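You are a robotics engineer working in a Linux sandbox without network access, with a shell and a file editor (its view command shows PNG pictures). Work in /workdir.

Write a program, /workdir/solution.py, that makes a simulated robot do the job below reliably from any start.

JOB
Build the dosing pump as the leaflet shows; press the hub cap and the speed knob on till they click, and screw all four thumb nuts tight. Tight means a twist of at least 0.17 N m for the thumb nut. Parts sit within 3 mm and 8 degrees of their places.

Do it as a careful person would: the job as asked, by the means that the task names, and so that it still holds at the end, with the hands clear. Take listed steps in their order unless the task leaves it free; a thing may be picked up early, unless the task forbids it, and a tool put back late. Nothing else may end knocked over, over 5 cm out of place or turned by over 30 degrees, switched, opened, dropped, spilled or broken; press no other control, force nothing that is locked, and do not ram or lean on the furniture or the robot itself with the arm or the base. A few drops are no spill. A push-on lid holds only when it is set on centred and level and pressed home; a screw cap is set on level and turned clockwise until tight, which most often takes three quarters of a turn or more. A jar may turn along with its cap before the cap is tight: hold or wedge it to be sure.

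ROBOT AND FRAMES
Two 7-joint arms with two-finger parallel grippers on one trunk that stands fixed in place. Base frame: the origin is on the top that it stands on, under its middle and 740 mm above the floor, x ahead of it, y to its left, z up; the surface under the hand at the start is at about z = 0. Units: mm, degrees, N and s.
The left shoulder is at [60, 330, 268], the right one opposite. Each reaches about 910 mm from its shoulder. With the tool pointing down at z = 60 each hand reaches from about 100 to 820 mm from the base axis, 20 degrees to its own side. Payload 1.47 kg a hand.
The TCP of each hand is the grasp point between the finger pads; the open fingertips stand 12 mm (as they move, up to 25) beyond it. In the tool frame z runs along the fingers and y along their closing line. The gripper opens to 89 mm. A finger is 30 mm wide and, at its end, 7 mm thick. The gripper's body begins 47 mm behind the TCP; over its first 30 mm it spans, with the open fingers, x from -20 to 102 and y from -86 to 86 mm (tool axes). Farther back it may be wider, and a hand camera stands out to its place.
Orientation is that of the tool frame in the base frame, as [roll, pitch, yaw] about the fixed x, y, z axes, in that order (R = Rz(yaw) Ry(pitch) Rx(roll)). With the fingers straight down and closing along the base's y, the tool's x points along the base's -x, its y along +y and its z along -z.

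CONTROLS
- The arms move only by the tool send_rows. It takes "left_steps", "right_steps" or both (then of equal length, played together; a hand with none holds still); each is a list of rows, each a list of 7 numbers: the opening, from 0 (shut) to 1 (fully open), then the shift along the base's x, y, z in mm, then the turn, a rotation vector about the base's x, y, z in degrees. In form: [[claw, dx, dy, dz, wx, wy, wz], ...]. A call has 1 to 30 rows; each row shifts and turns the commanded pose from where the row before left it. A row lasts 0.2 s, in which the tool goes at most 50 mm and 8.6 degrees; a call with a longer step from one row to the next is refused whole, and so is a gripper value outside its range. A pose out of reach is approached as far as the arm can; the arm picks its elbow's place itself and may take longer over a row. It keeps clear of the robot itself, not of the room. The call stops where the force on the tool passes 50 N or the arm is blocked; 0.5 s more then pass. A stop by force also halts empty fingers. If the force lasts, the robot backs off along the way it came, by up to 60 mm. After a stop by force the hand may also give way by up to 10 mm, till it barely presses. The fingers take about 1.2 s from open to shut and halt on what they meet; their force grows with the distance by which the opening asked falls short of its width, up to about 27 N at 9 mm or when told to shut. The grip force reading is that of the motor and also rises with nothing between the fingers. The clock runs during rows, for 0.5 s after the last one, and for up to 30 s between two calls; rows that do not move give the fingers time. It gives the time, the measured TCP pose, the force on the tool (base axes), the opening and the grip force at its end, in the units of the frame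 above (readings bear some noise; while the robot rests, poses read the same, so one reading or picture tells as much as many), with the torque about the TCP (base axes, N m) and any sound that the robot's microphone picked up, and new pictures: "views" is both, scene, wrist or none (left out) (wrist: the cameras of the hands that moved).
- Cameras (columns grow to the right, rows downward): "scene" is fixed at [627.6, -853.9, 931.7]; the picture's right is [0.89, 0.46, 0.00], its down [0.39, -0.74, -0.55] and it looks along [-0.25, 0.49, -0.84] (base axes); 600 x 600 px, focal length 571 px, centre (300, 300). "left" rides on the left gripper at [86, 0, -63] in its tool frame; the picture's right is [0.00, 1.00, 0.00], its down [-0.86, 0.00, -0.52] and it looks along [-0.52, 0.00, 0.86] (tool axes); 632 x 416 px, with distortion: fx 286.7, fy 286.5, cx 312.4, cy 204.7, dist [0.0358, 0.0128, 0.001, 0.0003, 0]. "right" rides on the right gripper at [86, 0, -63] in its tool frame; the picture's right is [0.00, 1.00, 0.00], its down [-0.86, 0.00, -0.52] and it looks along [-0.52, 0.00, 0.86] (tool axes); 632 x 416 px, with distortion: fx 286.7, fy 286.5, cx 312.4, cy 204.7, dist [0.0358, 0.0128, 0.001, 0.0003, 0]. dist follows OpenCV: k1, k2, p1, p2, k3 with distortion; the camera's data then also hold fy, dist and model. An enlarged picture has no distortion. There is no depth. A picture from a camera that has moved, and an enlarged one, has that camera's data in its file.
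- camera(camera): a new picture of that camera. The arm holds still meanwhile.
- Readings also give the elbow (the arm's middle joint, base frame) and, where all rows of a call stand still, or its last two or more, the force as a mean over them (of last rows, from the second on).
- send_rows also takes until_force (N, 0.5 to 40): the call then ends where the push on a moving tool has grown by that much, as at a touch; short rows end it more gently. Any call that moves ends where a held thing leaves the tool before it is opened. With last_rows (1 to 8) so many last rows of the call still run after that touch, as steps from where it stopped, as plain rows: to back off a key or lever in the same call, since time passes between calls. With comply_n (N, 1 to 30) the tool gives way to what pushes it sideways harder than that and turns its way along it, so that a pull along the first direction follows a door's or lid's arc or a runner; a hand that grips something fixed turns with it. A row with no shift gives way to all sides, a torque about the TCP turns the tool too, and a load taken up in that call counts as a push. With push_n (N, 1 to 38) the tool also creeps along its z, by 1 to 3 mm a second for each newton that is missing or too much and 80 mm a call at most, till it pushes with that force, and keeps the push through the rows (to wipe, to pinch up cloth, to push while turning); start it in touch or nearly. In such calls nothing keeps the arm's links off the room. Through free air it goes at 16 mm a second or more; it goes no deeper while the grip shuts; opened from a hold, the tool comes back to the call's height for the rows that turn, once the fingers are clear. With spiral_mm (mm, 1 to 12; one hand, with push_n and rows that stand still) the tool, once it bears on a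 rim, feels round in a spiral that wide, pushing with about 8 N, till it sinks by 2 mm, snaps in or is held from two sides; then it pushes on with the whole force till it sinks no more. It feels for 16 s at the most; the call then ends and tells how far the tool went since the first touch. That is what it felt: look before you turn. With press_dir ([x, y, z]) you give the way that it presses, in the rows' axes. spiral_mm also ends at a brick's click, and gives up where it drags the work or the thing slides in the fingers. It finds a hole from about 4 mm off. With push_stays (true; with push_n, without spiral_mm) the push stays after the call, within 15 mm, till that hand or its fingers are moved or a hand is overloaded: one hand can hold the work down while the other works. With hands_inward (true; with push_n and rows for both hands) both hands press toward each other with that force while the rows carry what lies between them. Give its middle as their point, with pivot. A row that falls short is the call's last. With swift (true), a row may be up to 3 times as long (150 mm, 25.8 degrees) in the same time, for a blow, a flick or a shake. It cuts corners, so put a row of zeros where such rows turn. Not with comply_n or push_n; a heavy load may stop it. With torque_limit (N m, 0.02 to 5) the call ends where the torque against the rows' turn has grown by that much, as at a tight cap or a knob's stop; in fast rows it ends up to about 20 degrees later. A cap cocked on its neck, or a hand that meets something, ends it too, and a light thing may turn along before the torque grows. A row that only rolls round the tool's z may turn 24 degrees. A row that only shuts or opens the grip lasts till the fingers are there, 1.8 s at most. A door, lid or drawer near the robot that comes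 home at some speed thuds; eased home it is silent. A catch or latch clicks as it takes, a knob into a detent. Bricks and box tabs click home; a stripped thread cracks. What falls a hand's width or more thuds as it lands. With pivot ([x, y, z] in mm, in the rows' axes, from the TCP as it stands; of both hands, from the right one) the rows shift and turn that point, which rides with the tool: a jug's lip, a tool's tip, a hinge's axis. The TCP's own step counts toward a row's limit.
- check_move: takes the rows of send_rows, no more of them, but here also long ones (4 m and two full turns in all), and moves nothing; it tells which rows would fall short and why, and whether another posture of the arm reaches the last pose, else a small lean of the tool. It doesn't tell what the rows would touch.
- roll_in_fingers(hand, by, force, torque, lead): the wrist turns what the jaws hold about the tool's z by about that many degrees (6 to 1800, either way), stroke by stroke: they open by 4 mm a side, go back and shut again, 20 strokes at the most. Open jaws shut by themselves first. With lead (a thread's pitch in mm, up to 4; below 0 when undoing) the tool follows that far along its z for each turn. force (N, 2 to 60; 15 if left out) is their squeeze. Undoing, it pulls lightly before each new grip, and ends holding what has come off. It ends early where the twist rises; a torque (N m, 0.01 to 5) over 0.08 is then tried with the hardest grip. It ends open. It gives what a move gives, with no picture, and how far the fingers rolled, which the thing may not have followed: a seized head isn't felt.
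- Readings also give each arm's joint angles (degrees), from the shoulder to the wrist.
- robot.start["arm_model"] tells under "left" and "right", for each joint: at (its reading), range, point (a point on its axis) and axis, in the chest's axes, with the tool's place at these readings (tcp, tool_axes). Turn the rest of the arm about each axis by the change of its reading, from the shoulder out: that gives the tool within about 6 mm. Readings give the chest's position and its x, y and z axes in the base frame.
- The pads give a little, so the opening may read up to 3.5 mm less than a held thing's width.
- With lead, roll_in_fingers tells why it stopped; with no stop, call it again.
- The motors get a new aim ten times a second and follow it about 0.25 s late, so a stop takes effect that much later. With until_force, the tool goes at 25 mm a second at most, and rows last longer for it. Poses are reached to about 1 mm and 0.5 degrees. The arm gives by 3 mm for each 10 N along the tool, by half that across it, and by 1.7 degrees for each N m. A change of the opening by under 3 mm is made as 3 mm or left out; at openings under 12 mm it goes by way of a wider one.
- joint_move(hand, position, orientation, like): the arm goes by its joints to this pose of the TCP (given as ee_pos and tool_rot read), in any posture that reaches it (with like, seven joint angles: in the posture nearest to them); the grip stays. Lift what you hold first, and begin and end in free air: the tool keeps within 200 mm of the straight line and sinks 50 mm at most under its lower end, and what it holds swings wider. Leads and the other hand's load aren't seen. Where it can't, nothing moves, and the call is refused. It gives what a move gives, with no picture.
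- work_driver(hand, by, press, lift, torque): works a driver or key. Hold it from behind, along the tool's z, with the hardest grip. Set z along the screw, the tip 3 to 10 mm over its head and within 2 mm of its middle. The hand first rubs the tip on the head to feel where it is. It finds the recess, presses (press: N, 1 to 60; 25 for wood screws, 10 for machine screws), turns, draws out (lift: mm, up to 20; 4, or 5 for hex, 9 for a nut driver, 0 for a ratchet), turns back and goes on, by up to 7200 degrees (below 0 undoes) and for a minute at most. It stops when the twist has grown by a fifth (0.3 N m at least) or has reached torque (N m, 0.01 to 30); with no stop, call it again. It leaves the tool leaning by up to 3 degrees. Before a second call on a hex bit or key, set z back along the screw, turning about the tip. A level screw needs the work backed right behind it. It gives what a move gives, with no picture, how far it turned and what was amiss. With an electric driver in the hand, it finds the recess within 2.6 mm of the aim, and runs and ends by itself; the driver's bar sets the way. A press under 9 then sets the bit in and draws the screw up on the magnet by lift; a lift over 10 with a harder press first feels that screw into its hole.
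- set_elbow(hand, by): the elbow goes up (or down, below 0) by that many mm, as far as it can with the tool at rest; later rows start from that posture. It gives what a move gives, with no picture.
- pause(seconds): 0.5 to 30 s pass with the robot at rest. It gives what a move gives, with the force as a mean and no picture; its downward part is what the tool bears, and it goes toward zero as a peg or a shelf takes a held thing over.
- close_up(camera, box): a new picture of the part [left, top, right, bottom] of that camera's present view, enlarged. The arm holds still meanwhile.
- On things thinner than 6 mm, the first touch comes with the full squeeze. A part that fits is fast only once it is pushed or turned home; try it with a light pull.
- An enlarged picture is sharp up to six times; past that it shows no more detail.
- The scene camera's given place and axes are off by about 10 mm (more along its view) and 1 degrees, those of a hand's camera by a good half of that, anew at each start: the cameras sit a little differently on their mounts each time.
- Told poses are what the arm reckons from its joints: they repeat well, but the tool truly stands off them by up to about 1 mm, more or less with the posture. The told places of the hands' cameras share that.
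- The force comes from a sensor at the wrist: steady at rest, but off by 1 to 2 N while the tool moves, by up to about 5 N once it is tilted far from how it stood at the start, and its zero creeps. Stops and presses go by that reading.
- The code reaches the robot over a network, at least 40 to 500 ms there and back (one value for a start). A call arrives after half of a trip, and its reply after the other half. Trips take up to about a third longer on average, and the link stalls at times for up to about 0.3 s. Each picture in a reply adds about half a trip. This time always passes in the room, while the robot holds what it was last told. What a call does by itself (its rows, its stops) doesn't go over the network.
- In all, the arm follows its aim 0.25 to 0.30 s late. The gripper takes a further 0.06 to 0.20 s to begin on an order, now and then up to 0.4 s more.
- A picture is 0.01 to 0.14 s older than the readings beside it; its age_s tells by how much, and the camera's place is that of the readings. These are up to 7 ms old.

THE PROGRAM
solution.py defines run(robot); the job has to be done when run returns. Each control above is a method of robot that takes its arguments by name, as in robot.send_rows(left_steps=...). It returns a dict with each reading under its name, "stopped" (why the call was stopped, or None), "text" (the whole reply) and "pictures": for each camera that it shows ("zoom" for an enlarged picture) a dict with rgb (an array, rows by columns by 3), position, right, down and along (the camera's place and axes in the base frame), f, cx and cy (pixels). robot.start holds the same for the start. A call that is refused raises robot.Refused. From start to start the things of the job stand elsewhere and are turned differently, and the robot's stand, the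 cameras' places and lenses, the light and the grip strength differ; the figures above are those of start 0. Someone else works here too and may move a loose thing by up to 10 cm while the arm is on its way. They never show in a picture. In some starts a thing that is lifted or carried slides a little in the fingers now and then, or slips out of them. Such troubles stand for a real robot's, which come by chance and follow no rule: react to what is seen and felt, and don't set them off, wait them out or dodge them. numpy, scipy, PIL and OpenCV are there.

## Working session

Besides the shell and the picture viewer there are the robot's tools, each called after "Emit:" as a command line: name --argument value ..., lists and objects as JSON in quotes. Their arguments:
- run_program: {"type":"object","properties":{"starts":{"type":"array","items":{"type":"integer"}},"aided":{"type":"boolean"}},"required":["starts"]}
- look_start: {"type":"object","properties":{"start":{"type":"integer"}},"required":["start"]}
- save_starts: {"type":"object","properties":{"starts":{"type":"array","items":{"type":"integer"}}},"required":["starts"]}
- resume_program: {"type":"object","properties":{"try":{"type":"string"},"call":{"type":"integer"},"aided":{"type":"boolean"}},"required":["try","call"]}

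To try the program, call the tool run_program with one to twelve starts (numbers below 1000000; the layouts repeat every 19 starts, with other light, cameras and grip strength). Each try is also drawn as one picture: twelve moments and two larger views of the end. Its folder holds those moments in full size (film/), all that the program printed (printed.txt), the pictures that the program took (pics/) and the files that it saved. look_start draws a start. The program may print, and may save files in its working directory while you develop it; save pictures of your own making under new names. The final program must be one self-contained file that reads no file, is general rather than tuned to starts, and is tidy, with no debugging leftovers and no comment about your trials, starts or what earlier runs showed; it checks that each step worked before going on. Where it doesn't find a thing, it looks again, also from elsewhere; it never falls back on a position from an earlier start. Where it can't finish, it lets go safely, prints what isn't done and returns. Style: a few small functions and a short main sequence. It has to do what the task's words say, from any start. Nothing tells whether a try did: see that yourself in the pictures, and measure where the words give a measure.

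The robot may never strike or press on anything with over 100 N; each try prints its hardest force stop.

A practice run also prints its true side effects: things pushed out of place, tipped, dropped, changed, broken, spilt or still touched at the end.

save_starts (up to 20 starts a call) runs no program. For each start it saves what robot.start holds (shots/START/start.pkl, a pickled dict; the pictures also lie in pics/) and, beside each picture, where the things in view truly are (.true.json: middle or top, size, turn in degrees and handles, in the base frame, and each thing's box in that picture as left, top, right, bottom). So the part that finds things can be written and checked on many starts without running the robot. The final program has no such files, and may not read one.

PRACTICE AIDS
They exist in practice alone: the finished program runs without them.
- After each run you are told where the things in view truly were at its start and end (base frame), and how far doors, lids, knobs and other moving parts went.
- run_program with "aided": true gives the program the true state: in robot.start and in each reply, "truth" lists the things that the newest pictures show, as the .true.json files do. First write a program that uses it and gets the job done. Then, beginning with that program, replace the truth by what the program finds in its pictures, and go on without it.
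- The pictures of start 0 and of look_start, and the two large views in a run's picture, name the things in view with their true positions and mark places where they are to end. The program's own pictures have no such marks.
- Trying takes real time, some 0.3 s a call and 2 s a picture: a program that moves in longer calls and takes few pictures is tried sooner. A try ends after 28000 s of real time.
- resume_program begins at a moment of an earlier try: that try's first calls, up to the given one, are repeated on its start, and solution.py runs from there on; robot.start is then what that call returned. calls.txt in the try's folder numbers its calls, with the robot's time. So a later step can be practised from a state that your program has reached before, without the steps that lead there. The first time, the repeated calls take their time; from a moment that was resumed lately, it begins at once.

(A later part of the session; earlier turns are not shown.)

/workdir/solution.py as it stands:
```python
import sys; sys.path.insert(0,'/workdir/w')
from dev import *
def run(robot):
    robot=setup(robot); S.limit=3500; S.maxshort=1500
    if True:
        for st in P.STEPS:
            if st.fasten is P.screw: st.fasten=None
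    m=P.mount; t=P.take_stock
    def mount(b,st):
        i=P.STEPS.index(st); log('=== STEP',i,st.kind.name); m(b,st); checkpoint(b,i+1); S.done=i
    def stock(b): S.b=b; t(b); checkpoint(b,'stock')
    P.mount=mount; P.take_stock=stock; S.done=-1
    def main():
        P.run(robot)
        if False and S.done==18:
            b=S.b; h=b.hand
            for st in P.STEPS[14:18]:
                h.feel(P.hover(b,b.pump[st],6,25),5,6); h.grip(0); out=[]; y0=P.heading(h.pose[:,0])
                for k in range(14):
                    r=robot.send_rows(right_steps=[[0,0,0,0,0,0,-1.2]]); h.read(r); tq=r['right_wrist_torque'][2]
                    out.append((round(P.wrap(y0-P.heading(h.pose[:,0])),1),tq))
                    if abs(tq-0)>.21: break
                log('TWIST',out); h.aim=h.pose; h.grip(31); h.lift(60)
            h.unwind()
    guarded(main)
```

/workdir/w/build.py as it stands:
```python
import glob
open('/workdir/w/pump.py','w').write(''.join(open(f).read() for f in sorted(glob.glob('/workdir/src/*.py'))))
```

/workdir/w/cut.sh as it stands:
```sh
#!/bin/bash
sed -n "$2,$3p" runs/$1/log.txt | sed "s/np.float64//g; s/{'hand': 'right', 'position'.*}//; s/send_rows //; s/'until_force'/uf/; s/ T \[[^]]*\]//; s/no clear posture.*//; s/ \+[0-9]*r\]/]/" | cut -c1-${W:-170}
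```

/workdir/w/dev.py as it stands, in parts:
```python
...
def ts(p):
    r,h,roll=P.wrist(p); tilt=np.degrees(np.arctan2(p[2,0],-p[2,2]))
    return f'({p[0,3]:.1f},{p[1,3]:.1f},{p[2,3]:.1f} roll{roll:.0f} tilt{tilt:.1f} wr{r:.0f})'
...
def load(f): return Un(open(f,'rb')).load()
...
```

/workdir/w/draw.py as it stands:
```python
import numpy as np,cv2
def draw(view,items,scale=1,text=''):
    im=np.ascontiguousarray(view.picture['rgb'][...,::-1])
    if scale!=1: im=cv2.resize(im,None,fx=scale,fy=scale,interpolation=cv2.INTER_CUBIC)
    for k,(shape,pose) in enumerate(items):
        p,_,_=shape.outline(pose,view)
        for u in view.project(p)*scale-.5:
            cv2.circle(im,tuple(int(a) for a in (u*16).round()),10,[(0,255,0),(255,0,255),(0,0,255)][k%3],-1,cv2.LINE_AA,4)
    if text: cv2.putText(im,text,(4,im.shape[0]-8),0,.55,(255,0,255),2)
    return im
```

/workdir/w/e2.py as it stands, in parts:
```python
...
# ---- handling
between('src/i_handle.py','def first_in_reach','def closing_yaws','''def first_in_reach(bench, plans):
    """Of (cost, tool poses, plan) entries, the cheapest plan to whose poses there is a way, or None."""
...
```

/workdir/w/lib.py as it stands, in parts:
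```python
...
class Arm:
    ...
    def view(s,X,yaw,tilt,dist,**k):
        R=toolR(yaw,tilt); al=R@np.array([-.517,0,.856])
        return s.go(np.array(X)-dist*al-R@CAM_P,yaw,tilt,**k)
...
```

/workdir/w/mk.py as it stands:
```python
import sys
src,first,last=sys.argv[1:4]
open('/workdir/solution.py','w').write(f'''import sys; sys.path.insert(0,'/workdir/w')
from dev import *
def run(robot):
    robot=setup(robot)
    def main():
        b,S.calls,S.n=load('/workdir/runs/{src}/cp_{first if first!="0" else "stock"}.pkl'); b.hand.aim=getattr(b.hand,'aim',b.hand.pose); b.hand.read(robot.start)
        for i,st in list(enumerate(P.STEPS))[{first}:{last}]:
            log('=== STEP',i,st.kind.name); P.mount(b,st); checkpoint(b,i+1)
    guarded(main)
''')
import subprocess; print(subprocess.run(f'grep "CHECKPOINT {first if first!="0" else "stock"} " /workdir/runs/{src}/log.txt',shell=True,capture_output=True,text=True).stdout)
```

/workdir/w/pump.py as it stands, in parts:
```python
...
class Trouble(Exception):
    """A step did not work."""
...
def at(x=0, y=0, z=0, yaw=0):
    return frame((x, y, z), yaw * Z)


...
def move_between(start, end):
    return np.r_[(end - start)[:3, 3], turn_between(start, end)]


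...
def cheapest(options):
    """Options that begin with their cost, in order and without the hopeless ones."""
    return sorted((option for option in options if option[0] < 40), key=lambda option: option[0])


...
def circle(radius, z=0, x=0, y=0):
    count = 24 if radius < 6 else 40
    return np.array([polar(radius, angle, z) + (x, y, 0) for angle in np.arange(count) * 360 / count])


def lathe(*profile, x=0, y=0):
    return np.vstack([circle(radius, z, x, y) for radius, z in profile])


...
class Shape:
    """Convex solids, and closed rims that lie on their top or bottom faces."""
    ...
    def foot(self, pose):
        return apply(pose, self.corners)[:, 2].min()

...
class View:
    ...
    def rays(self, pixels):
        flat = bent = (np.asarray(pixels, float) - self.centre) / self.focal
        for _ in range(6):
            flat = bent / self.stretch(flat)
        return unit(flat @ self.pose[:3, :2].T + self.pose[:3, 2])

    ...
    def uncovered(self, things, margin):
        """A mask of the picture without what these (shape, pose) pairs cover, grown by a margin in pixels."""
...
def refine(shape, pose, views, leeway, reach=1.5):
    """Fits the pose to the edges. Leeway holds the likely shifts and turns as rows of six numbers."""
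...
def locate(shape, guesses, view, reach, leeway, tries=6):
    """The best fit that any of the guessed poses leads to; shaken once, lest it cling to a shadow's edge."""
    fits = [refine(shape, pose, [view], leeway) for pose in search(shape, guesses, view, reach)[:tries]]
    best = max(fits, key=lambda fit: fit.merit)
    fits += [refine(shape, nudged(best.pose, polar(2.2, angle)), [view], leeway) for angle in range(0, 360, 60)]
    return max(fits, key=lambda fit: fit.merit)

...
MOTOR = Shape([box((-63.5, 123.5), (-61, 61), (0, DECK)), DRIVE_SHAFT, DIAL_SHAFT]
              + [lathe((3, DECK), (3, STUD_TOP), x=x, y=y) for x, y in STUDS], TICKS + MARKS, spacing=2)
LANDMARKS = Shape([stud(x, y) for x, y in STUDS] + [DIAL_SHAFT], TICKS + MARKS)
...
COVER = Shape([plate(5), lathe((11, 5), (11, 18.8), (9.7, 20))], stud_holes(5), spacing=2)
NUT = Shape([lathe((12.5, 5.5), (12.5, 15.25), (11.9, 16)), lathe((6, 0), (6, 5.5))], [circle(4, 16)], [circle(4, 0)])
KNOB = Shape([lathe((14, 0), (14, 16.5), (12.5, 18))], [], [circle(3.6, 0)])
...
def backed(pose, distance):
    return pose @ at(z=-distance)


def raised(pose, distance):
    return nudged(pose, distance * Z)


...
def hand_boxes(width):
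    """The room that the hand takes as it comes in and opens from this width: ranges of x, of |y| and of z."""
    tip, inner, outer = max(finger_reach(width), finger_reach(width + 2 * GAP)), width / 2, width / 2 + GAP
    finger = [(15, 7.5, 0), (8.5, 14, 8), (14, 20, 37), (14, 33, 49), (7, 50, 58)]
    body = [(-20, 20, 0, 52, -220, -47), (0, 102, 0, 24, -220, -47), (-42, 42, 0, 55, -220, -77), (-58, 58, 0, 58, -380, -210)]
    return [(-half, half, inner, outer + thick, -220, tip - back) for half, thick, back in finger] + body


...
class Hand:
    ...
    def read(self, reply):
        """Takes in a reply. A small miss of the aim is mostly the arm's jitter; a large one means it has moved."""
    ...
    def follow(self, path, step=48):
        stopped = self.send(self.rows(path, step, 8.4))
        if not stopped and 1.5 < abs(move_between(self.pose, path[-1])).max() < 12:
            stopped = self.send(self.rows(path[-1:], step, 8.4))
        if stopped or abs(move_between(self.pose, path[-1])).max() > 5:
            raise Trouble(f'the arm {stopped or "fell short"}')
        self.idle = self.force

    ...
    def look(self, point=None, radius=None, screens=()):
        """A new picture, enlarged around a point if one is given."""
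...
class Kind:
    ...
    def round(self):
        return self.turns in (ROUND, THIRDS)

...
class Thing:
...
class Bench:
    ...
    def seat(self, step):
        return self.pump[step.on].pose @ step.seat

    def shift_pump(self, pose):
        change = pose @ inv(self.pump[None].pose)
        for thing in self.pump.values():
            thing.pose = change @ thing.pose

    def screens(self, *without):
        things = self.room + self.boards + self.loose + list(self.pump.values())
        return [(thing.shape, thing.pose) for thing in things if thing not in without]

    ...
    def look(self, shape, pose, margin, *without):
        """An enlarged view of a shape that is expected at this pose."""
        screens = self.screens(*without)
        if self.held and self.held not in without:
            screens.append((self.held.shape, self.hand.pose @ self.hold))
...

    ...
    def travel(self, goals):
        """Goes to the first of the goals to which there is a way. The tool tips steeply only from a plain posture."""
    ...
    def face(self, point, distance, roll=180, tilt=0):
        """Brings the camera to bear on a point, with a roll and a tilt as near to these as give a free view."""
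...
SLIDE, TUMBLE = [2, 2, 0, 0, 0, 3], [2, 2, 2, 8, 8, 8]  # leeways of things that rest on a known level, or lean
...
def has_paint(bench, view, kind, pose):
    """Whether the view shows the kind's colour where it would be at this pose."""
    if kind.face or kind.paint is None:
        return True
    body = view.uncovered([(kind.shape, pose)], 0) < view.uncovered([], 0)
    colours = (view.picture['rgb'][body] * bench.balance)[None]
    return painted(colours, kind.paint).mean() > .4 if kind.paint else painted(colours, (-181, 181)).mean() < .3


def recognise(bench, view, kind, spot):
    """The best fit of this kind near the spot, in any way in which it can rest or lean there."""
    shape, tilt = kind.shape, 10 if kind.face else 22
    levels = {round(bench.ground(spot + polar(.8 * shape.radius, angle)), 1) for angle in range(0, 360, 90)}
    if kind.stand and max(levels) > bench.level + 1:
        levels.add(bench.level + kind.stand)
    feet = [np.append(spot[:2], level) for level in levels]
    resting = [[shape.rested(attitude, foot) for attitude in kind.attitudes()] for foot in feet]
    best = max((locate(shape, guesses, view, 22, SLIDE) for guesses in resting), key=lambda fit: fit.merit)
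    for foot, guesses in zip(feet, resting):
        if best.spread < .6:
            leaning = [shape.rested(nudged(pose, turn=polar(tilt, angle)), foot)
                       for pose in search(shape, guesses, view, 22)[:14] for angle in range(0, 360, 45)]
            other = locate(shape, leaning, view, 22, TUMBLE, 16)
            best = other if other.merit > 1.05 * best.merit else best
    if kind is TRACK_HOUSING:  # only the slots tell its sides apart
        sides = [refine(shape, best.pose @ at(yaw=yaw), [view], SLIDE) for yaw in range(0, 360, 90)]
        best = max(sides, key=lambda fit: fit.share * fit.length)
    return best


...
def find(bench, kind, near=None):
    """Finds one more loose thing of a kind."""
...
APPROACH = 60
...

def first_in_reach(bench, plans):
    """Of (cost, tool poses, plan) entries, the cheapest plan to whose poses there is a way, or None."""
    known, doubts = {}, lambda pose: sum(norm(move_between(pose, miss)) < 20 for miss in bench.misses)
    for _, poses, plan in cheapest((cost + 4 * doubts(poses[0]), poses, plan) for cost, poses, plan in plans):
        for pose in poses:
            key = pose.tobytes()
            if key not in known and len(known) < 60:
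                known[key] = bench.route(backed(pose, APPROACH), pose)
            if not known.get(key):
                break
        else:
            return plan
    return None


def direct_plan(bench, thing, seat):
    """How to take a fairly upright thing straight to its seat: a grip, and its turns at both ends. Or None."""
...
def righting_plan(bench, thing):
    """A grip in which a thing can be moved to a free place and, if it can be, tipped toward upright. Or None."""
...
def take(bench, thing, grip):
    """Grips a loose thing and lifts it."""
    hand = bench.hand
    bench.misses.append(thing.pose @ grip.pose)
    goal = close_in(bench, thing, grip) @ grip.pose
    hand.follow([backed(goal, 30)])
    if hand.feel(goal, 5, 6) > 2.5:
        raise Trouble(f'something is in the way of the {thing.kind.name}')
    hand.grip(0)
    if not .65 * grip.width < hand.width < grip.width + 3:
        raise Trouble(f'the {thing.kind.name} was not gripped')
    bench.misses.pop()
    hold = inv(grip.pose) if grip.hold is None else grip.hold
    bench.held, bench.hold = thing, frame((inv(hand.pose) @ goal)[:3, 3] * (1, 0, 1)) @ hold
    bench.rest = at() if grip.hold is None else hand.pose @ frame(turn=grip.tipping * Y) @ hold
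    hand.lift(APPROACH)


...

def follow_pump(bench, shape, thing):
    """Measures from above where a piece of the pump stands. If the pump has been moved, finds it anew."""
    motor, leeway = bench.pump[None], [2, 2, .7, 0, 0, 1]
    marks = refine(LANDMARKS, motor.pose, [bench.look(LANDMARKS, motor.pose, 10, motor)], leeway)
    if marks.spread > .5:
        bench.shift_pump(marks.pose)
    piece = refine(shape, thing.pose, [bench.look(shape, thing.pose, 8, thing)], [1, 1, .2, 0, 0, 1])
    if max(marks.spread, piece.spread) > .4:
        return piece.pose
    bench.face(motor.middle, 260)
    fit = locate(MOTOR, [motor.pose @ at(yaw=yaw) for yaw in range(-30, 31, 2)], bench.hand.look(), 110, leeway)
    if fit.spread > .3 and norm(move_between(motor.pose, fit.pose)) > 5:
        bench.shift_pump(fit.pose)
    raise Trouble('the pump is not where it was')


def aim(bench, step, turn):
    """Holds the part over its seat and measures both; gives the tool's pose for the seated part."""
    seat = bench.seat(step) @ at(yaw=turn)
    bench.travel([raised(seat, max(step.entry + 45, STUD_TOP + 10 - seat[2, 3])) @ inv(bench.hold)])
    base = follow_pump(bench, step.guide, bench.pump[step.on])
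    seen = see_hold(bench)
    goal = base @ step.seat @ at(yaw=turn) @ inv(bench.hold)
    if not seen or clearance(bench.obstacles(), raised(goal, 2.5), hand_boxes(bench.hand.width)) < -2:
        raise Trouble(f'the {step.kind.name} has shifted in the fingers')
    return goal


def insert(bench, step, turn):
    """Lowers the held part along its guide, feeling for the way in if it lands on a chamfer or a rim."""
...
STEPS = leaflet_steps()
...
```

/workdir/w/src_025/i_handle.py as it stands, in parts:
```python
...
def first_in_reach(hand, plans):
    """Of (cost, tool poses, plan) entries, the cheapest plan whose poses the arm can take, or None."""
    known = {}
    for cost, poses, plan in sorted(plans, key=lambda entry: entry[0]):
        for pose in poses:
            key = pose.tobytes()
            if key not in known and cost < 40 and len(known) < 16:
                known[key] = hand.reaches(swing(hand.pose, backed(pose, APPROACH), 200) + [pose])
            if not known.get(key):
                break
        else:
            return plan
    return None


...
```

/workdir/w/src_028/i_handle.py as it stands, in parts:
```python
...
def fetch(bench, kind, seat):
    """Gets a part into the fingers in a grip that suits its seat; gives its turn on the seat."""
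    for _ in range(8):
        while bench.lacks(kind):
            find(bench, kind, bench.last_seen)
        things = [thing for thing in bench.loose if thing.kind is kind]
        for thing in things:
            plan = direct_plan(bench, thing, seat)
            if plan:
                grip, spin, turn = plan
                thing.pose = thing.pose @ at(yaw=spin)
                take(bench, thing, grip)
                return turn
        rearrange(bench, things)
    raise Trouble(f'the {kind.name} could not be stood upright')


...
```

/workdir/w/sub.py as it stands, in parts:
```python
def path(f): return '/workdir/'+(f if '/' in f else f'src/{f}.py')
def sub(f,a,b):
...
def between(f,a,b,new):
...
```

```bash
cd /workdir; cat w/sub.py; cat > /tmp/ed.py <<'E'
import sys; sys.path.insert(0,'/workdir/w')
from sub import *
sub('c_models',"""NUT = Shape([lathe((12.5, 5.5), (12.5, 15.25), (11.9, 16)), lathe((6, 0), (6, 5.5))], [circle(4, 16)], [circle(4, 0)])""",
"""NUT = Shape([lathe((11.9, 4.8), (12.5, 5.5), (12.5, 15.25), (11.9, 16)), lathe((7.25, 0), (7.75, .5), (7.75, 4.8))],
            [circle(4, 16)], [circle(4, 0)])""")
sub('h_find',"best = other if other.merit > 1.05 * best.merit else best","best = other if other.merit > 1.05 * best.merit and shape.foot(other.pose) > foot[2] - 2 else best")
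sub('h_find',"""    body = view.uncovered([(kind.shape, pose)], 0) < view.uncovered([], 0)
    colours = (view.picture['rgb'][body] * bench.balance)[None]
""","""    body = view.uncovered([(kind.shape, pose)], 0) < view.uncovered([], 0)
    if not body.any():
        return False
    colours = (view.picture['rgb'][body] * bench.balance)[None]
""")
sub('e_hand',"""    body = [(-20, 20, 0, 52, -220, -47), (0, 102, 0, 24, -220, -47), (-42, 42, 0, 55, -220, -77), (-58, 58, 0, 58, -380, -210)]
""","""    body = [(-20, 20, 0, 52, -220, -47), (0, 102, 0, 24, -220, -47), (-42, 42, 0, 55, -220, -77),
            (-58, 0, 0, 24, -220, -81), (-64, 0, 0, 24, -220, -96), (-58, 58, 0, 58, -380, -210)]
""")
sub('i_handle',"""    known, doubts = {}, lambda pose: sum(norm(move_between(pose, miss)) < 20 for miss in bench.misses)
    for _, poses, plan in cheapest((cost + 4 * doubts(poses[0]), poses, plan) for cost, poses, plan in plans):
""","""    known = {}
    for _, poses, plan in cheapest((cost + doubt(bench, poses[0]), poses, plan) for cost, poses, plan in plans):
""")
sub('i_handle',"""def first_in_reach(""","""def doubt(bench, pose):
    \"\"\"The extra cost of a pose that is like those at which a grip came to nothing.\"\"\"
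    return sum(5 * np.exp(-(norm(move_between(pose, miss) * (2, 2, 2, 1, 1, 1)) / 50) ** 2) for miss in bench.misses)


def first_in_reach(""")
sub('i_handle',"    hand.follow([backed(goal, 30)])\n","    hand.follow([backed(goal, APPROACH)])\n")
between('j_build',"def follow_pump(","def aim(",'''def find_pump(bench):
    """Looks at the whole motor from farther off, and comes back if it still stands where it was."""
    motor, start = bench.pump[None], bench.hand.aim
    bench.face(motor.middle, 260)
    guesses = [motor.pose @ at(yaw=yaw) for yaw in range(-30, 31, 2)]
    fit = locate(MOTOR, guesses, bench.hand.look(screens=bench.screens(motor)), 110, SLIDE)
    if fit.spread < .3:
        raise Trouble('the pump is not to be seen')
    if norm(move_between(motor.pose, fit.pose)) > 3:
        bench.shift_pump(fit.pose)
        raise Trouble('the pump has been moved')
    bench.travel([start])


def follow_pump(bench, shape, thing):
    """Measures from above where a piece of the pump stands, and gives its pose."""
    motor = bench.pump[None]
    marks = refine(LANDMARKS, motor.pose, [bench.look(LANDMARKS, motor.pose, 10, motor)], [2, 2, .7, 0, 0, 1])
    if marks.spread > .5:
        bench.shift_pump(marks.pose)
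    piece = refine(shape, thing.pose, [bench.look(shape, thing.pose, 8, thing)], [1, 1, .2, 0, 0, 1])
    if max(marks.spread, piece.spread) > .4:
        return piece.pose
    find_pump(bench)
    return thing.pose


''')
E
python3 /tmp/ed.py; python3 w/build.py; sed -n '/^def find_pump/,/^def insert/p' w/pump.py
```

```text
def path(f): return '/workdir/'+(f if '/' in f else f'src/{f}.py')
def sub(f,a,b):
    f=path(f); s=open(f).read(); assert s.count(a)>=1,(f,a); open(f,'w').write(s.replace(a,b,1))
def between(f,a,b,new):
    f=path(f); s=open(f).read(); i=s.index(a); j=s.index(b,i+1) if b else len(s); open(f,'w').write(s[:i]+new+s[j:])
def find_pump(bench):
    """Looks at the whole motor from farther off, and comes back if it still stands where it was."""
    motor, start = bench.pump[None], bench.hand.aim
    bench.face(motor.middle, 260)
    guesses = [motor.pose @ at(yaw=yaw) for yaw in range(-30, 31, 2)]
    fit = locate(MOTOR, guesses, bench.hand.look(screens=bench.screens(motor)), 110, SLIDE)
    if fit.spread < .3:
        raise Trouble('the pump is not to be seen')
    if norm(move_between(motor.pose, fit.pose)) > 3:
        bench.shift_pump(fit.pose)
        raise Trouble('the pump has been moved')
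    bench.travel([start])


def follow_pump(bench, shape, thing):
    """Measures from above where a piece of the pump stands, and gives its pose."""
    motor = bench.pump[None]
    marks = refine(LANDMARKS, motor.pose, [bench.look(LANDMARKS, motor.pose, 10, motor)], [2, 2, .7, 0, 0, 1])
    if marks.spread > .5:
        bench.shift_pump(marks.pose)
    piece = refine(shape, thing.pose, [bench.look(shape, thing.pose, 8, thing)], [1, 1, .2, 0, 0, 1])
    if max(marks.spread, piece.spread) > .4:
        return piece.pose
    find_pump(bench)
    return thing.pose


def aim(bench, step, turn):
    """Holds the part over its seat and measures both; gives the tool's pose for the seated part."""
    seat = bench.seat(step) @ at(yaw=turn)
    bench.travel([raised(seat, max(step.entry + 45, STUD_TOP + 10 - seat[2, 3])) @ inv(bench.hold)])
    base = follow_pump(bench, step.guide, bench.pump[step.on])
    seen = see_hold(bench)
    goal = base @ step.seat @ at(yaw=turn) @ inv(bench.hold)
    if not seen or clearance(bench.obstacles(), raised(goal, 2.5), hand_boxes(bench.hand.width)) < -2:
        raise Trouble(f'the {step.kind.name} has shifted in the fingers')
    return goal


def insert(bench, step, turn):
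```

```bash
cd /workdir; python3 - <<'E'
import sys; sys.path.insert(0,'/workdir/w')
from sub import *
sub('j_build',"bench.hand.look(screens=bench.screens(motor)), 110, SLIDE)","bench.hand.look(), 110, SLIDE)")
E
python3 w/build.py; cat > /tmp/plans.py <<'E'
import sys,glob,re; sys.path.insert(0,'/workdir/w')
from dev import *
from pump import *
from multiprocessing import Pool
new=P.hand_boxes
def old(w): return [b for b in new(w) if b[-1] not in(-81,-96)]
def best(bench,plans):
    c=cheapest(plans); return (c[0][0],c[0][1][0]) if c else None
P.first_in_reach=best
def job(d):
    out=[]
    b,_,_=load(d+'/cp_stock.pkl')
    for st in STEPS:
        ts_=[t for t in b.loose if t.kind is st.kind]
        if not ts_: continue
        t=ts_[0]; r=[]
        for hb in (old,new):
            P.hand_boxes=hb
            p=direct_plan(b,t,raised(b.seat(st),st.proud)); k='d'
            if not p: p=righting_plan(b,t); k='r'
            r.append((k,round(float(p[0]),1),ts(p[1])) if p else None)
        if r[0]!=r[1] and (None in r or abs(r[0][1]-r[1][1])>.5): out.append(f'{d[-12:]} {t.kind.name} {r}')
        b.loose.remove(t); b.pump[st]=Thing(t.shape,b.seat(st),t.kind)
    return out
with Pool(6) as p:
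    for o in p.imap(job,sorted(glob.glob('/workdir/runs/054_start*')+glob.glob('/workdir/runs/043_start*'))):
        print('\n'.join(o),flush=True)
E
nproc; time python3 /tmp/plans.py | grep .
```

```text
2multiprocessing.pool.RemoteTraceback: 
"""
Traceback (most recent call last):
  File "/tmp/plans.py", line 12, in job
    b,_,_=load(d+'/cp_stock.pkl')
          ~~~~^^^^^^^^^^^^^^^^^^^
  File "/workdir/w/dev.py", line 79, in load
    def load(f): return Un(open(f,'rb')).load()
                           ~~~~^^^^^^^^
FileNotFoundError: [Errno 2] No such file or directory: '/workdir/runs/043_start209/cp_stock.pkl'
"""

The above exception was the direct cause of the following exception:

Traceback (most recent call last):
  File "/tmp/plans.py", line 26, in <module>
    for o in p.imap(job,sorted(glob.glob('/workdir/runs/054_start*')+glob.glob('/workdir/runs/043_start*'))):
             ~~~~~~^^^^^^^^^^^^^^^^^^^^^^^^^^^^^^^^^^^^^^^^^^^^^^^^^^^^^^^^^^^^^^^^^^^^^^^^^^^^^^^^^^^^^^^^^
FileNotFoundError: [Errno 2] No such file or directory: '/workdir/runs/043_start209/cp_stock.pkl'

real	0m1.942s
user	0m1.870s
sys	0m0.187s
```

```bash
cd /workdir; sed -i "s#sorted(glob.glob('/workdir/runs/054_start\*')+glob.glob('/workdir/runs/043_start\*'))#sorted(f[:-13] for f in glob.glob('/workdir/runs/0[35][249]_start*/cp_stock.pkl'))[::-1]#; s/Pool(6)/Pool(1)/" /tmp/plans.py; cp w/pump.py /tmp/pump_snapshot.py; (nice python3 /tmp/plans.py > /tmp/plans.txt 2>&1 &) ; sleep 5; python3 w/mk.py 054_start211 17 19; python3 - <<'E'
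s=open('/workdir/solution.py').read()
s=s.replace("        for i,st in list(","        b.loose=[t for t in b.loose if t.kind is not P.THUMB_NUT]; b.views=[]; P.find(b,P.THUMB_NUT,np.array([723.,-428,0]))\n        for i,st in list(")
open('/workdir/solution.py','w').write(s); print(s)
E
```

```text
[ 640   934s 1607r] CHECKPOINT 17 call 640

import sys; sys.path.insert(0,'/workdir/w')
from dev import *
def run(robot):
    robot=setup(robot)
    def main():
        b,S.calls,S.n=load('/workdir/runs/054_start211/cp_17.pkl'); b.hand.aim=getattr(b.hand,'aim',b.hand.pose); b.hand.read(robot.start)
        b.loose=[t for t in b.loose if t.kind is not P.THUMB_NUT]; b.views=[]; P.find(b,P.THUMB_NUT,np.array([723.,-428,0]))
        for i,st in list(enumerate(P.STEPS))[17:19]:
            log('=== STEP',i,st.kind.name); P.mount(b,st); checkpoint(b,i+1)
    guarded(main)
```

Emit:
resume_program --try "054_start211" --call 640

```text
start 211: the program ran to its end; ended at 1375 s after 191 calls; force stops 0; side effects: none; picture: runs/055_start211/film.png
truly, at the start (base frame, mm): pump motor middle [280.0, -396.0, 69.0], turned -134.0 degrees; thrust washer middle [280.0, -187.0, 22.0], turned -50.0 degrees; drive disc middle [186.0, -77.0, 25.0], turned -50.0 degrees; roller pin middle [133.0, -122.0, 22.0], turned -50.0 degrees; roller middle [185.0, -294.0, 22.0], turned -101.0 degrees; roller pin middle [165.0, -160.0, 22.0], turned -50.0 degrees; roller middle [215.0, -262.0, 22.0], turned 162.0 degrees; roller pin middle [197.0, -198.0, 22.0], turned -50.0 degrees; roller middle [238.0, 29.0, 10.0], turned 17.0 degrees; keeper disc middle [234.0, -134.0, 24.0], turned -50.0 degrees; track housing middle [491.0, -372.0, 28.0], turned 43.0 degrees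; inlet fitting middle [464.0, -615.0, 15.0], turned 76.0 degrees; outlet fitting middle [776.0, -582.0, 15.0], turned 40.0 degrees; pump cover middle [659.0, -483.0, 30.0], turned -46.0 degrees; hub cap middle [-12.0, -260.0, 7.0], turned 131.0 degrees; speed knob middle [139.0, 59.0, 9.0], turned 171.0 degrees
truly, at the end (base frame, mm): pump motor middle [280.0, -396.0, 69.0], turned -134.0 degrees; thrust washer middle [301.0, -374.0, 64.0], turned -49.0 degrees; roller pin middle [317.0, -389.0, 87.0], turned -153.0 degrees; roller pin middle [282.0, -380.0, 87.0], turned 178.0 degrees; roller middle [318.0, -389.0, 85.0], turned -78.0 degrees; keeper disc middle [301.0, -374.0, 98.0], turned -134.0 degrees; track housing middle [302.0, -374.0, 90.0], turned -134.0 degrees; outlet fitting middle [247.0, -346.0, 102.0], turned -134.0 degrees; pump cover middle [302.0, -374.0, 128.0], turned -44.0 degrees; hub cap middle [301.0, -375.0, 110.0], turned -15.0 degrees; speed knob middle [236.0, -443.0, 72.0], turned -9.0 degrees; thumb nut middle [358.0, -373.0, 137.0], turned -37.0 degrees; thumb nut middle [300.0, -318.0, 137.0], turned 80.0 degrees; thumb nut middle [302.0, -431.0, 137.0], turned -141.0 degrees; thumb nut middle [244.0, -376.0, 131.0], turned -169.0 degrees; rotor parts board middle [193.0, -170.0, 10.0], turned -50.0 degrees
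```

```bash
cd /workdir; w/cut.sh 055_start211 1 140 | grep -v "ROLLER\|check:\|feel left"; cat /tmp/plans.txt | grep .
```

```text
[ 642   938s]   n=11 {} [ 722.9 -428.3  121.6] w 30.8 F [-0.7  0.  -0.6] 
[ 642   938s]   travel -> (722.9,-428.3,121.6 roll180 tilt0.2 wr669) [-7. 46. -3. 67.  2. 67. -2.]
[ 643   938s]   fit#198 NUT (722.9,-428.1,15.9 y0.3 l180.0) d=[-0.06 -0.1   0.  ] t=[180.     0.41   0.  ] share=0.66 spread=0.65 len=328
[ 643   938s]   fit#201 NUT (722.9,-428.1,15.9 y0.3 l180.0) d=[0. 0. 0.] t=[-0.   -0.    0.04] share=0.66 spread=0.65 len=328
[ 643   938s] noted thumb nut (722.9,-428.1,15.9 y0.3 l180.0)
[ 643   938s] examine thumb nut [ 723.   -428.     -0.08] -> ('thumb nut', array([ 722.94, -428.1 ,    7.9 ]), '(722.9,-428.1,15.9 y0.3 l180.0)')
[ 643   938s] === STEP 17 thumb nut
[ 644   943s] direct thumb nut (722.9,-428.1,15.9 y0.3 l180.0) None
[ 648   943s] righting thumb nut (722.9,-428.1,15.9 y0.3 l180.0) ('pick', '(727.2,-423.9,26.4 roll233 tilt-0.0 wr674)', 'w', (25.0), 'tipping', 0, 'cost', (3.3))
[ 651   950s]   travel -> (727.6,-423.9,86.7 roll233 tilt0.1 wr673) [-12.  50.   7.  67.  -6.  63. -50.]
[ 652   950s]   fit#203 NUT (722.8,-428.0,15.9 y0.2 l180.0) d=[-0.19  0.09  0.  ] t=[ 0.    0.   -0.08] share=0.74 spread=0.74 len=321
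[ 654   954s]   n=13 {uf: 6} [ 727.  -423.6   26.3] w 30.8 F [-0.5  0.2 -0.1] 
[ 656   957s] taken w 24.8 hold [-6.2  0.  10.5] nominal [-6.    0.   10.49]
[ 659   961s]   travel -> (543.2,-368.2,86.9 roll180 tilt0.1 wr484) [ -4.  14.  -0. 124.   0.  41.  -0.]
[ 660   961s]   fit#204 NUT (537.5,-367.9,77.2 y-49.0 l180.0) d=[ 0.47 -0.16  0.77] t=[ 0.08  0.05 -0.03] share=0.76 spread=0.75 len=239
[ 660   961s] hold [-5.7   0.14  9.73] axis [-0.06 -0.08 57.3 ] w 24.8
[ 662   965s]   n=12 {uf: 3} [ 543.6 -367.9   26. ] w 24.8 F [-0.7 -0.2  0.2] stopped in row 12 TOUCH
[ 666   969s]   travel -> (538.2,-368.1,122.4 roll180 tilt0.1 wr479) [ -4.  10.  -0. 124.   0.  46.   0.]
[ 667   969s]   fit#205 NUT (537.4,-367.4,15.9 y-0.2 l180.0) d=[-0.49  0.2   0.  ] t=[180.    -0.26  -0.  ] share=0.65 spread=0.64 len=326
[ 667   969s]   fit#208 NUT (537.4,-367.4,15.9 y-0.3 l180.0) d=[-0. -0.  0.] t=[ 0.    0.   -0.18] share=0.65 spread=0.64 len=326
[ 667   969s] noted thumb nut (537.4,-367.4,15.9 y-0.3 l180.0)
[ 667   969s] examine thumb nut [ 537.9  -367.59   -0.08] -> ('thumb nut', array([ 537.4 , -367.39,    7.9 ]), '(537.4,-367.4,15.9 y-0.3 l180.0)')
[ 668   974s] direct thumb nut (537.4,-367.4,15.9 y-0.3 l180.0) None
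[ 669   974s] righting thumb nut (537.4,-367.4,15.9 y-0.3 l180.0) ('pick', '(529.2,-353.3,25.3 roll87 tilt68.0 wr395)', 'w', (25.0), 'tipping', -90, 'cost', (6.0))
[ 673   981s]   travel -> (374.7,-52.9,339.2 roll180 tilt-0.2 wr420) [ 18. -12.  21. 111.   4.  81.  -4.]
[ 676   984s]   joint_move n=0  [404.3 -24.6 339.8] w 30.8 F [-0.5  0.1 -0.4] J [ 39.  -4.   2. 103.   0.  81.  -0.] 
[ 678   990s]   travel -> (501.3,-304.8,48.1 roll79 tilt68.1 wr401) [ 31.  27.   0. 133. -82.  69. 160.]
[ 679   990s]   fit#210 NUT (537.8,-368.3,15.9 y-0.5 l180.0) d=[ 0.41 -0.91  0.  ] t=[-0.   -0.   -0.14] share=0.60 spread=0.60 len=317
[ 681   995s]   n=13 {uf: 6} [ 529.1 -354.4   25.7] w 30.8 F [-1.3 -0.7  0. ] 
[ 683   998s] taken w 24.8 hold [-2.95  0.   18.87] nominal [-2.58 -0.   18.63]
[ 687  1007s]   travel -> (554.7,-369.1,88.3 roll180 tilt-21.8 wr608) [-5. 31.  0. 96. -0. 75. -0.]
[ 688  1007s]   fit#211 NUT (546.0,-368.7,72.6 y85.8 l90.0) d=[ 0.98 -0.37  0.78] t=[0.08 0.16 0.27] share=0.65 spread=0.64 len=306
[ 688  1007s] hold [-2.29  0.25 17.79] axis [-53.19   0.27  21.31] w 24.8
[ 690  1011s]   n=12 {uf: 3} [ 554.2 -369.    29.9] w 24.8 F [-0.8  0.7  0. ] stopped in row 12 TOUCH
[ 694  1015s]   travel -> (537.3,-367.7,122.3 roll180 tilt-0.1 wr479) [ -5.  10.   0. 124.   0.  47.   0.]
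[ 695  1015s]   fit#212 NUT (544.4,-371.4,12.4 y-94.4 l90.0) d=[-1.01 -2.94  4.5 ] t=[ 67.16 -72.49 -72.49] share=0.64 spread=0.62 len=242
[ 695  1015s]   fit#215 NUT (544.4,-371.3,12.4 y-94.2 l90.0) d=[-0.   -0.01  0.  ] t=[-0.   0.   0.2] share=0.62 spread=0.60 len=243
[ 697  1022s]   travel -> (520.3,-332.5,115.3 roll103 tilt20.0 wr426) [ 11.   5.  -5. 134. -30.  38.  94.]
[ 698  1022s]   fit#217 NUT (544.3,-371.2,12.4 y-94.1 l90.0) d=[-1.15 -2.8   4.5 ] t=[ 67.31 -72.27 -72.27] share=0.67 spread=0.66 len=195
[ 698  1022s]   fit#220 NUT (544.4,-371.3,12.4 y-94.3 l90.0) d=[-0.07  0.04  0.  ] t=[0.   0.   0.03] share=0.61 spread=0.60 len=439
[ 698  1022s]   fit#222 NUT (544.4,-371.3,12.4 y-94.3 l90.0) d=[ 0.07 -0.09  0.  ] t=[ 0.   -0.   -0.27] share=0.62 spread=0.61 len=439
[ 698  1022s] noted thumb nut (544.4,-371.3,12.4 y-94.3 l90.0)
[ 698  1022s] examine thumb nut [ 537.48 -367.82   -0.08] -> ('thumb nut', array([ 536.4 , -370.72,   12.4 ]), '(544.4,-371.3,12.4 y-94.3 l90.0)')
[ 699  1026s] direct thumb nut (544.4,-371.3,12.4 y-94.3 l90.0) None
[ 700  1026s] righting thumb nut (544.4,-371.3,12.4 y-94.3 l90.0) ('pick', '(536.4,-370.7,29.5 roll91 tilt-0.0 wr478)', 'w', (16.0), 'tipping', 0, 'cost', (2.4))
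[ 703  1032s]   travel -> (536.4,-371.0,89.4 roll91 tilt-0.1 wr479) [  2.  13.  -7. 125.   3.  42.  88.]
[ 704  1032s]   fit#224 NUT (543.8,-372.2,12.4 y-94.1 l90.0) d=[-0.57 -0.91  0.  ] t=[ 0.   -0.    0.21] share=0.74 spread=0.65 len=155
[ 706  1036s]   n=12 {uf: 6} [ 535.5 -371.4   29.4] w 22.0 F [-0.7 -0.2 -0.5] 
[ 708  1040s] taken w 16.0 hold [ 0.2 -8.  17.1] nominal [ 0.   -8.   17.09]
[ 711  1043s]   travel -> (537.5,-367.8,89.2 roll180 tilt-0.2 wr480) [ -6.  13.   2. 125.  -0.  42.   0.]
[ 712  1043s]   fit#225 NUT (537.6,-360.3,71.9 y-4.4 l90.4) d=[-0.63 -0.49 -0.24] t=[0.28 0.08 0.26] share=0.82 spread=0.73 len=103
[ 712  1043s] hold [-0.42 -7.46 17.31] axis [ 0.26 57.3   0.27] w 16.0
[ 714  1048s]   n=12 {uf: 3} [ 538.1 -367.5   29.4] w 16.0 F [-1.   0.3 -0.1] stopped in row 12 TOUCH
[ 718  1052s]   travel -> (538.1,-368.0,122.6 roll180 tilt0.1 wr479) [ -6.  10.   2. 124.  -0.  47.   0.]
[ 719  1052s]   fit#226 NUT (538.8,-359.8,12.4 y-4.9 l90.0) d=[0.39 0.39 4.5 ] t=[89.94 -3.82 -3.82] share=0.62 spread=0.59 len=199
[ 719  1052s]   fit#227 NUT (538.6,-359.8,12.0 y-4.6 l90.4) d=[ 0.2   0.42 -2.25] t=[-20.39  23.13  -0.24] share=0.65 spread=0.60 len=197
[ 719  1052s]   fit#230 NUT (538.8,-359.8,12.4 y-4.9 l90.0) d=[ 0.02 -0.    0.  ] t=[-0.   -0.    0.01] share=0.62 spread=0.59 len=200
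[ 721  1060s]   travel -> (520.9,-333.1,115.9 roll103 tilt20.0 wr427) [ 10.   5.  -4. 134. -31.  38.  94.]
[ 722  1060s]   fit#232 NUT (538.9,-359.9,12.4 y-4.4 l90.0) d=[0.55 0.31 4.5 ] t=[89.95 -3.42 -3.42] share=0.63 spread=0.63 len=197
[ 722  1060s]   fit#235 NUT (538.8,-359.9,12.4 y-4.6 l90.0) d=[ 0.09 -0.05  0.  ] t=[-0.   -0.    0.27] share=0.61 spread=0.60 len=393
[ 722  1060s]   fit#237 NUT (538.8,-359.9,12.4 y-4.6 l90.0) d=[-0.06  0.03  0.  ] t=[-0.   -0.   -0.23] share=0.61 spread=0.60 len=393
[ 722  1060s] noted thumb nut (538.8,-359.9,12.4 y-4.6 l90.0)
[ 722  1060s] examine thumb nut [ 537.72 -368.17   -0.08] -> ('thumb nut', array([ 538.2 , -367.83,   12.4 ]), '(538.8,-359.9,12.4 y-4.6 l90.0)')
[ 723  1066s] direct thumb nut (538.8,-359.9,12.4 y-4.6 l90.0) None
[ 724  1066s] righting thumb nut (538.8,-359.9,12.4 y-4.6 l90.0) ('pick', '(536.9,-383.6,30.2 roll105 tilt-22.0 wr496)', 'w', (25.0), 'tipping', 90, 'cost', (4.3))
[ 727  1071s]   travel -> (534.9,-406.2,85.7 roll107 tilt-22.1 wr503) [-11.  18.  -6. 120.  30.  52.  56.]
[ 728  1071s]   fit#239 NUT (538.3,-360.2,12.4 y-5.0 l90.0) d=[-0.58 -0.33  0.  ] t=[-0.    0.   -0.45] share=0.70 spread=0.69 len=201
[ 730  1076s]   n=12 {uf: 6} [ 537.  -382.8   30.2] w 30.8 F [-1.1  0.1 -0.1] 
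[ 732  1078s] taken w 23.2 hold [-15.24  -0.    25.14] nominal [-15.42  -0.    25.41]
[ 736  1086s]   travel -> (411.5,-99.5,339.8 roll180 tilt-0.1 wr421) [ 16. -12.  15. 110.   3.  81.  -2.]
[ 739  1089s]   joint_move n=0  [446.1 -78.7 340.2] w 23.2 F [-0.7  0.3 -0.5] J [ 32.  -4.   1. 103.   0.  81.   0.] 
[ 741  1096s]   travel -> (525.3,-353.9,83.6 roll97 tilt67.5 wr342) [  18.   17.    2.  142. -101.   62.  157.]
[ 742  1096s]   fit#240 NUT (538.3,-369.5,59.2 y40.4 l2.3) d=[ 0.22 -0.33  0.45] t=[ 1.33  1.13 -0.  ] share=0.77 spread=0.74 len=159
[ 742  1096s] hold [-14.76   0.05  28.11] axis [ 53.76  -0.   -19.84] w 23.2
[ 744  1104s]   n=12 {uf: 3} [ 525.8 -353.7   25.8] w 23.2 F [-1.7 -0.4  1.1] stopped in row 11 TOUCH
[ 748  1113s]   travel -> (538.9,-370.9,122.1 roll180 tilt0.1 wr480) [  1.  10.  -6. 124.   2.  46.  -1.]
[ 749  1113s]   fit#241 NUT (538.7,-368.9,-0.1 y0.4 l0.0) d=[-0.51  0.65  0.  ] t=[0.   0.   0.36] share=0.65 spread=0.64 len=211
[ 749  1113s]   fit#244 NUT (538.7,-368.9,-0.1 y0.6 l0.0) d=[-0. -0.  0.] t=[0.   0.   0.27] share=0.65 spread=0.64 len=211
[ 749  1113s] noted thumb nut (538.7,-368.9,-0.1 y0.6 l0.0)
[ 749  1113s] examine thumb nut [ 539.2  -369.54   -0.08] -> ('thumb nut', array([ 538.69, -368.89,    7.9 ]), '(538.7,-368.9,-0.1 y0.6 l0.0)')
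[ 752  1119s] direct thumb nut (538.7,-368.9,-0.1 y0.6 l0.0) ('pick', '(538.7,-368.9,29.9 roll185 tilt-0.0 wr480)', 'turn', 285)
[ 755  1122s]   travel -> (538.1,-368.3,89.5 roll185 tilt-0.1 wr480) [  1.  13.  -6. 125.   2.  42.  -7.]
[ 756  1122s]   fit#246 NUT (538.4,-368.9,-0.1 y-179.1 l0.0) d=[-0.26  0.04  0.  ] t=[0.   0.   0.25] share=0.69 spread=0.68 len=210
[ 758  1127s]   n=12 {uf: 6} [ 538.5 -368.3   30.1] w 32.0 F [-0.9 -0.1  0.3] 
[ 760  1130s] taken w 23.2 hold [ 0.41  0.   30.3 ] nominal [ 0.    0.   29.99]
[ 762  1134s]   travel -> (244.8,-376.4,211.7 roll165 tilt-0.2 wr192) [ -9. -63.  -4. 164.  -4.  79.  19.]
[ 763  1134s]   fit#247 LANDMARKS (302.0,-374.7,-0.4 y-133.5 l0.0) d=[ 0.05  0.59 -0.12] t=[0.   0.   0.03] share=0.69 spread=0.67 len=185
[ 764  1134s]   fit#248 guide17 (302.1,-374.8,-0.4 y-133.5 l0.0) d=[ 0.1  -0.07 -0.  ] t=[ 0.  0. -0.] share=0.73 spread=0.61 len=43
[ 765  1134s]   fit#249 NUT (246.1,-376.8,181.8 y151.3 l0.9) d=[ 1.16 -0.26  0.38] t=[ 0.22  0.61 -0.01] share=0.83 spread=0.79 len=127
[ 765  1134s] hold [ 1.47 -0.31 29.91] axis [  0.64  -0.1  -57.3 ] w 23.2
[ 765  1134s] aim (243.8,-375.7,152.5 roll165 tilt0.6 wr186)
[ 767  1138s]   n=9 {uf: 6} [ 243.6 -375.8  164.4] w 23.2 F [-0.7  0.2 -0.5] 
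[ 768  1140s]   n=4 {uf: 6} [ 243.9 -375.5  158.6] w 23.2 F [-1.   0.   0.4] stopped in row 4 TOUCH
[ 771  1143s]   fit#250 NUT (245.6,-376.3,129.6 y-133.4 l0.3) d=[ 0.17 -0.17  0.72] t=[0.27 0.2  0.06] share=0.68 spread=0.66 len=209
[ 775  1146s]   travel -> (246.1,-375.9,190.1 roll164 tilt-0.2 wr193) [ -9. -62.  -4. 167.  -4.  75.  20.]
[ 776  1146s]   fit#251 LANDMARKS (302.0,-374.7,-0.4 y-133.6 l0.0) d=[-0.05  0.04  0.01] t=[ 0.    0.   -0.15] share=0.71 spread=0.69 len=140
[ 777  1146s]   fit#252 NUT (245.7,-376.3,129.6 y-133.6 l0.3) d=[ 0.13 -0.09 -0.05] t=[-0.   -0.   -0.01] share=0.77 spread=0.75 len=192
[ 778  1148s]   n=6 {uf: 6} [ 246.1 -376.1  160.1] w 29.2 F [-0.8  0.2  0.2] 
[ 779  1210s]   roll_in_fingers n=0 {'hand': 'right', 'by': 1800, 'force': 20, 'torque': 0.24, 'lead': 1} [ 245.4 -376.3  158.5] w 35.2 F [-0.8  0.7  0.2] J [-44. -67.  2
[ 780  1269s]   roll_in_fingers n=0 {'hand': 'right', 'by': 1800, 'force': 20, 'torque': 0.24, 'lead': 1} [ 245.2 -376.4  154.9] w 35.2 F [-0.4  0.3 -0.2] J [-45. -69.  3
[ 781  1304s]   roll_in_fingers n=0 {'hand': 'right', 'by': (1656.191943730838), 'force': 20, 'torque': 0.24, 'lead': 1} [ 244.7 -376.1  154.5] w 35.6 F [-0.1  0.1  0.4] 
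[ 783  1305s]   fit#253 NUT (245.5,-376.2,123.6 y-133.6 l0.4) d=[-0.05 -0.03  0.94] t=[ 0.02  0.03 -0.02] share=0.74 spread=0.72 len=208
054_start234 thumb nut [('d', 1.1, '(443.4,-281.6,29.9 roll203 tilt-0.0 wr386)'), ('d', 2.2, '(447.0,-278.0,29.9 roll217 tilt-0.0 wr390)')]
054_start219 thumb nut [('d', 0.8, '(427.2,-233.7,30.0 roll196 tilt-0.0 wr380)'), ('d', 1.6, '(427.2,-233.7,30.0 roll166 tilt-0.0 wr380)')]
032_start105 thumb nut [('d', 0.8, '(427.5,-235.1,30.3 roll195 tilt-0.0 wr380)'), ('d', 1.6, '(427.5,-235.1,30.3 roll165 tilt-0.0 wr380)')]
032_start103 speed knob [('d', 1.0, '(441.0,-399.2,29.4 roll221 tilt-0.0 wr387)'), ('r', 2.8, '(444.7,-397.1,29.4 roll215 tilt-12.0 wr440)')]
032_start101 thumb nut [('d', 1.0, '(444.6,-280.6,30.4 roll203 tilt-0.0 wr388)'), ('d', 1.7, '(444.6,-280.6,30.4 roll203 tilt-0.0 wr388)')]
```

```bash
cd /workdir; pkill -f plans.py; cat /tmp/plans.txt | grep .; sed -i 's/    for _ in range(6):\n        while bench.lacks/X/' src/i_handle.py; python3 - <<'E'
import sys; sys.path.insert(0,'/workdir/w')
from sub import *
sub('i_handle',"    for _ in range(6):\n        while bench.lacks","    for _ in range(8):\n        while bench.lacks")
E
python3 w/build.py; cp w/pump.py w/pump_056.py; python3 w/full.py; df -h /workdir | tail -1
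```

```text
054_start234 thumb nut [('d', 1.1, '(443.4,-281.6,29.9 roll203 tilt-0.0 wr386)'), ('d', 2.2, '(447.0,-278.0,29.9 roll217 tilt-0.0 wr390)')]
054_start219 thumb nut [('d', 0.8, '(427.2,-233.7,30.0 roll196 tilt-0.0 wr380)'), ('d', 1.6, '(427.2,-233.7,30.0 roll166 tilt-0.0 wr380)')]
032_start105 thumb nut [('d', 0.8, '(427.5,-235.1,30.3 roll195 tilt-0.0 wr380)'), ('d', 1.6, '(427.5,-235.1,30.3 roll165 tilt-0.0 wr380)')]
032_start103 speed knob [('d', 1.0, '(441.0,-399.2,29.4 roll221 tilt-0.0 wr387)'), ('r', 2.8, '(444.7,-397.1,29.4 roll215 tilt-12.0 wr440)')]
032_start101 thumb nut [('d', 1.0, '(444.6,-280.6,30.4 roll203 tilt-0.0 wr388)'), ('d', 1.7, '(444.6,-280.6,30.4 roll203 tilt-0.0 wr388)')]
/dev/vda        252G   16G   66G  20% /
```

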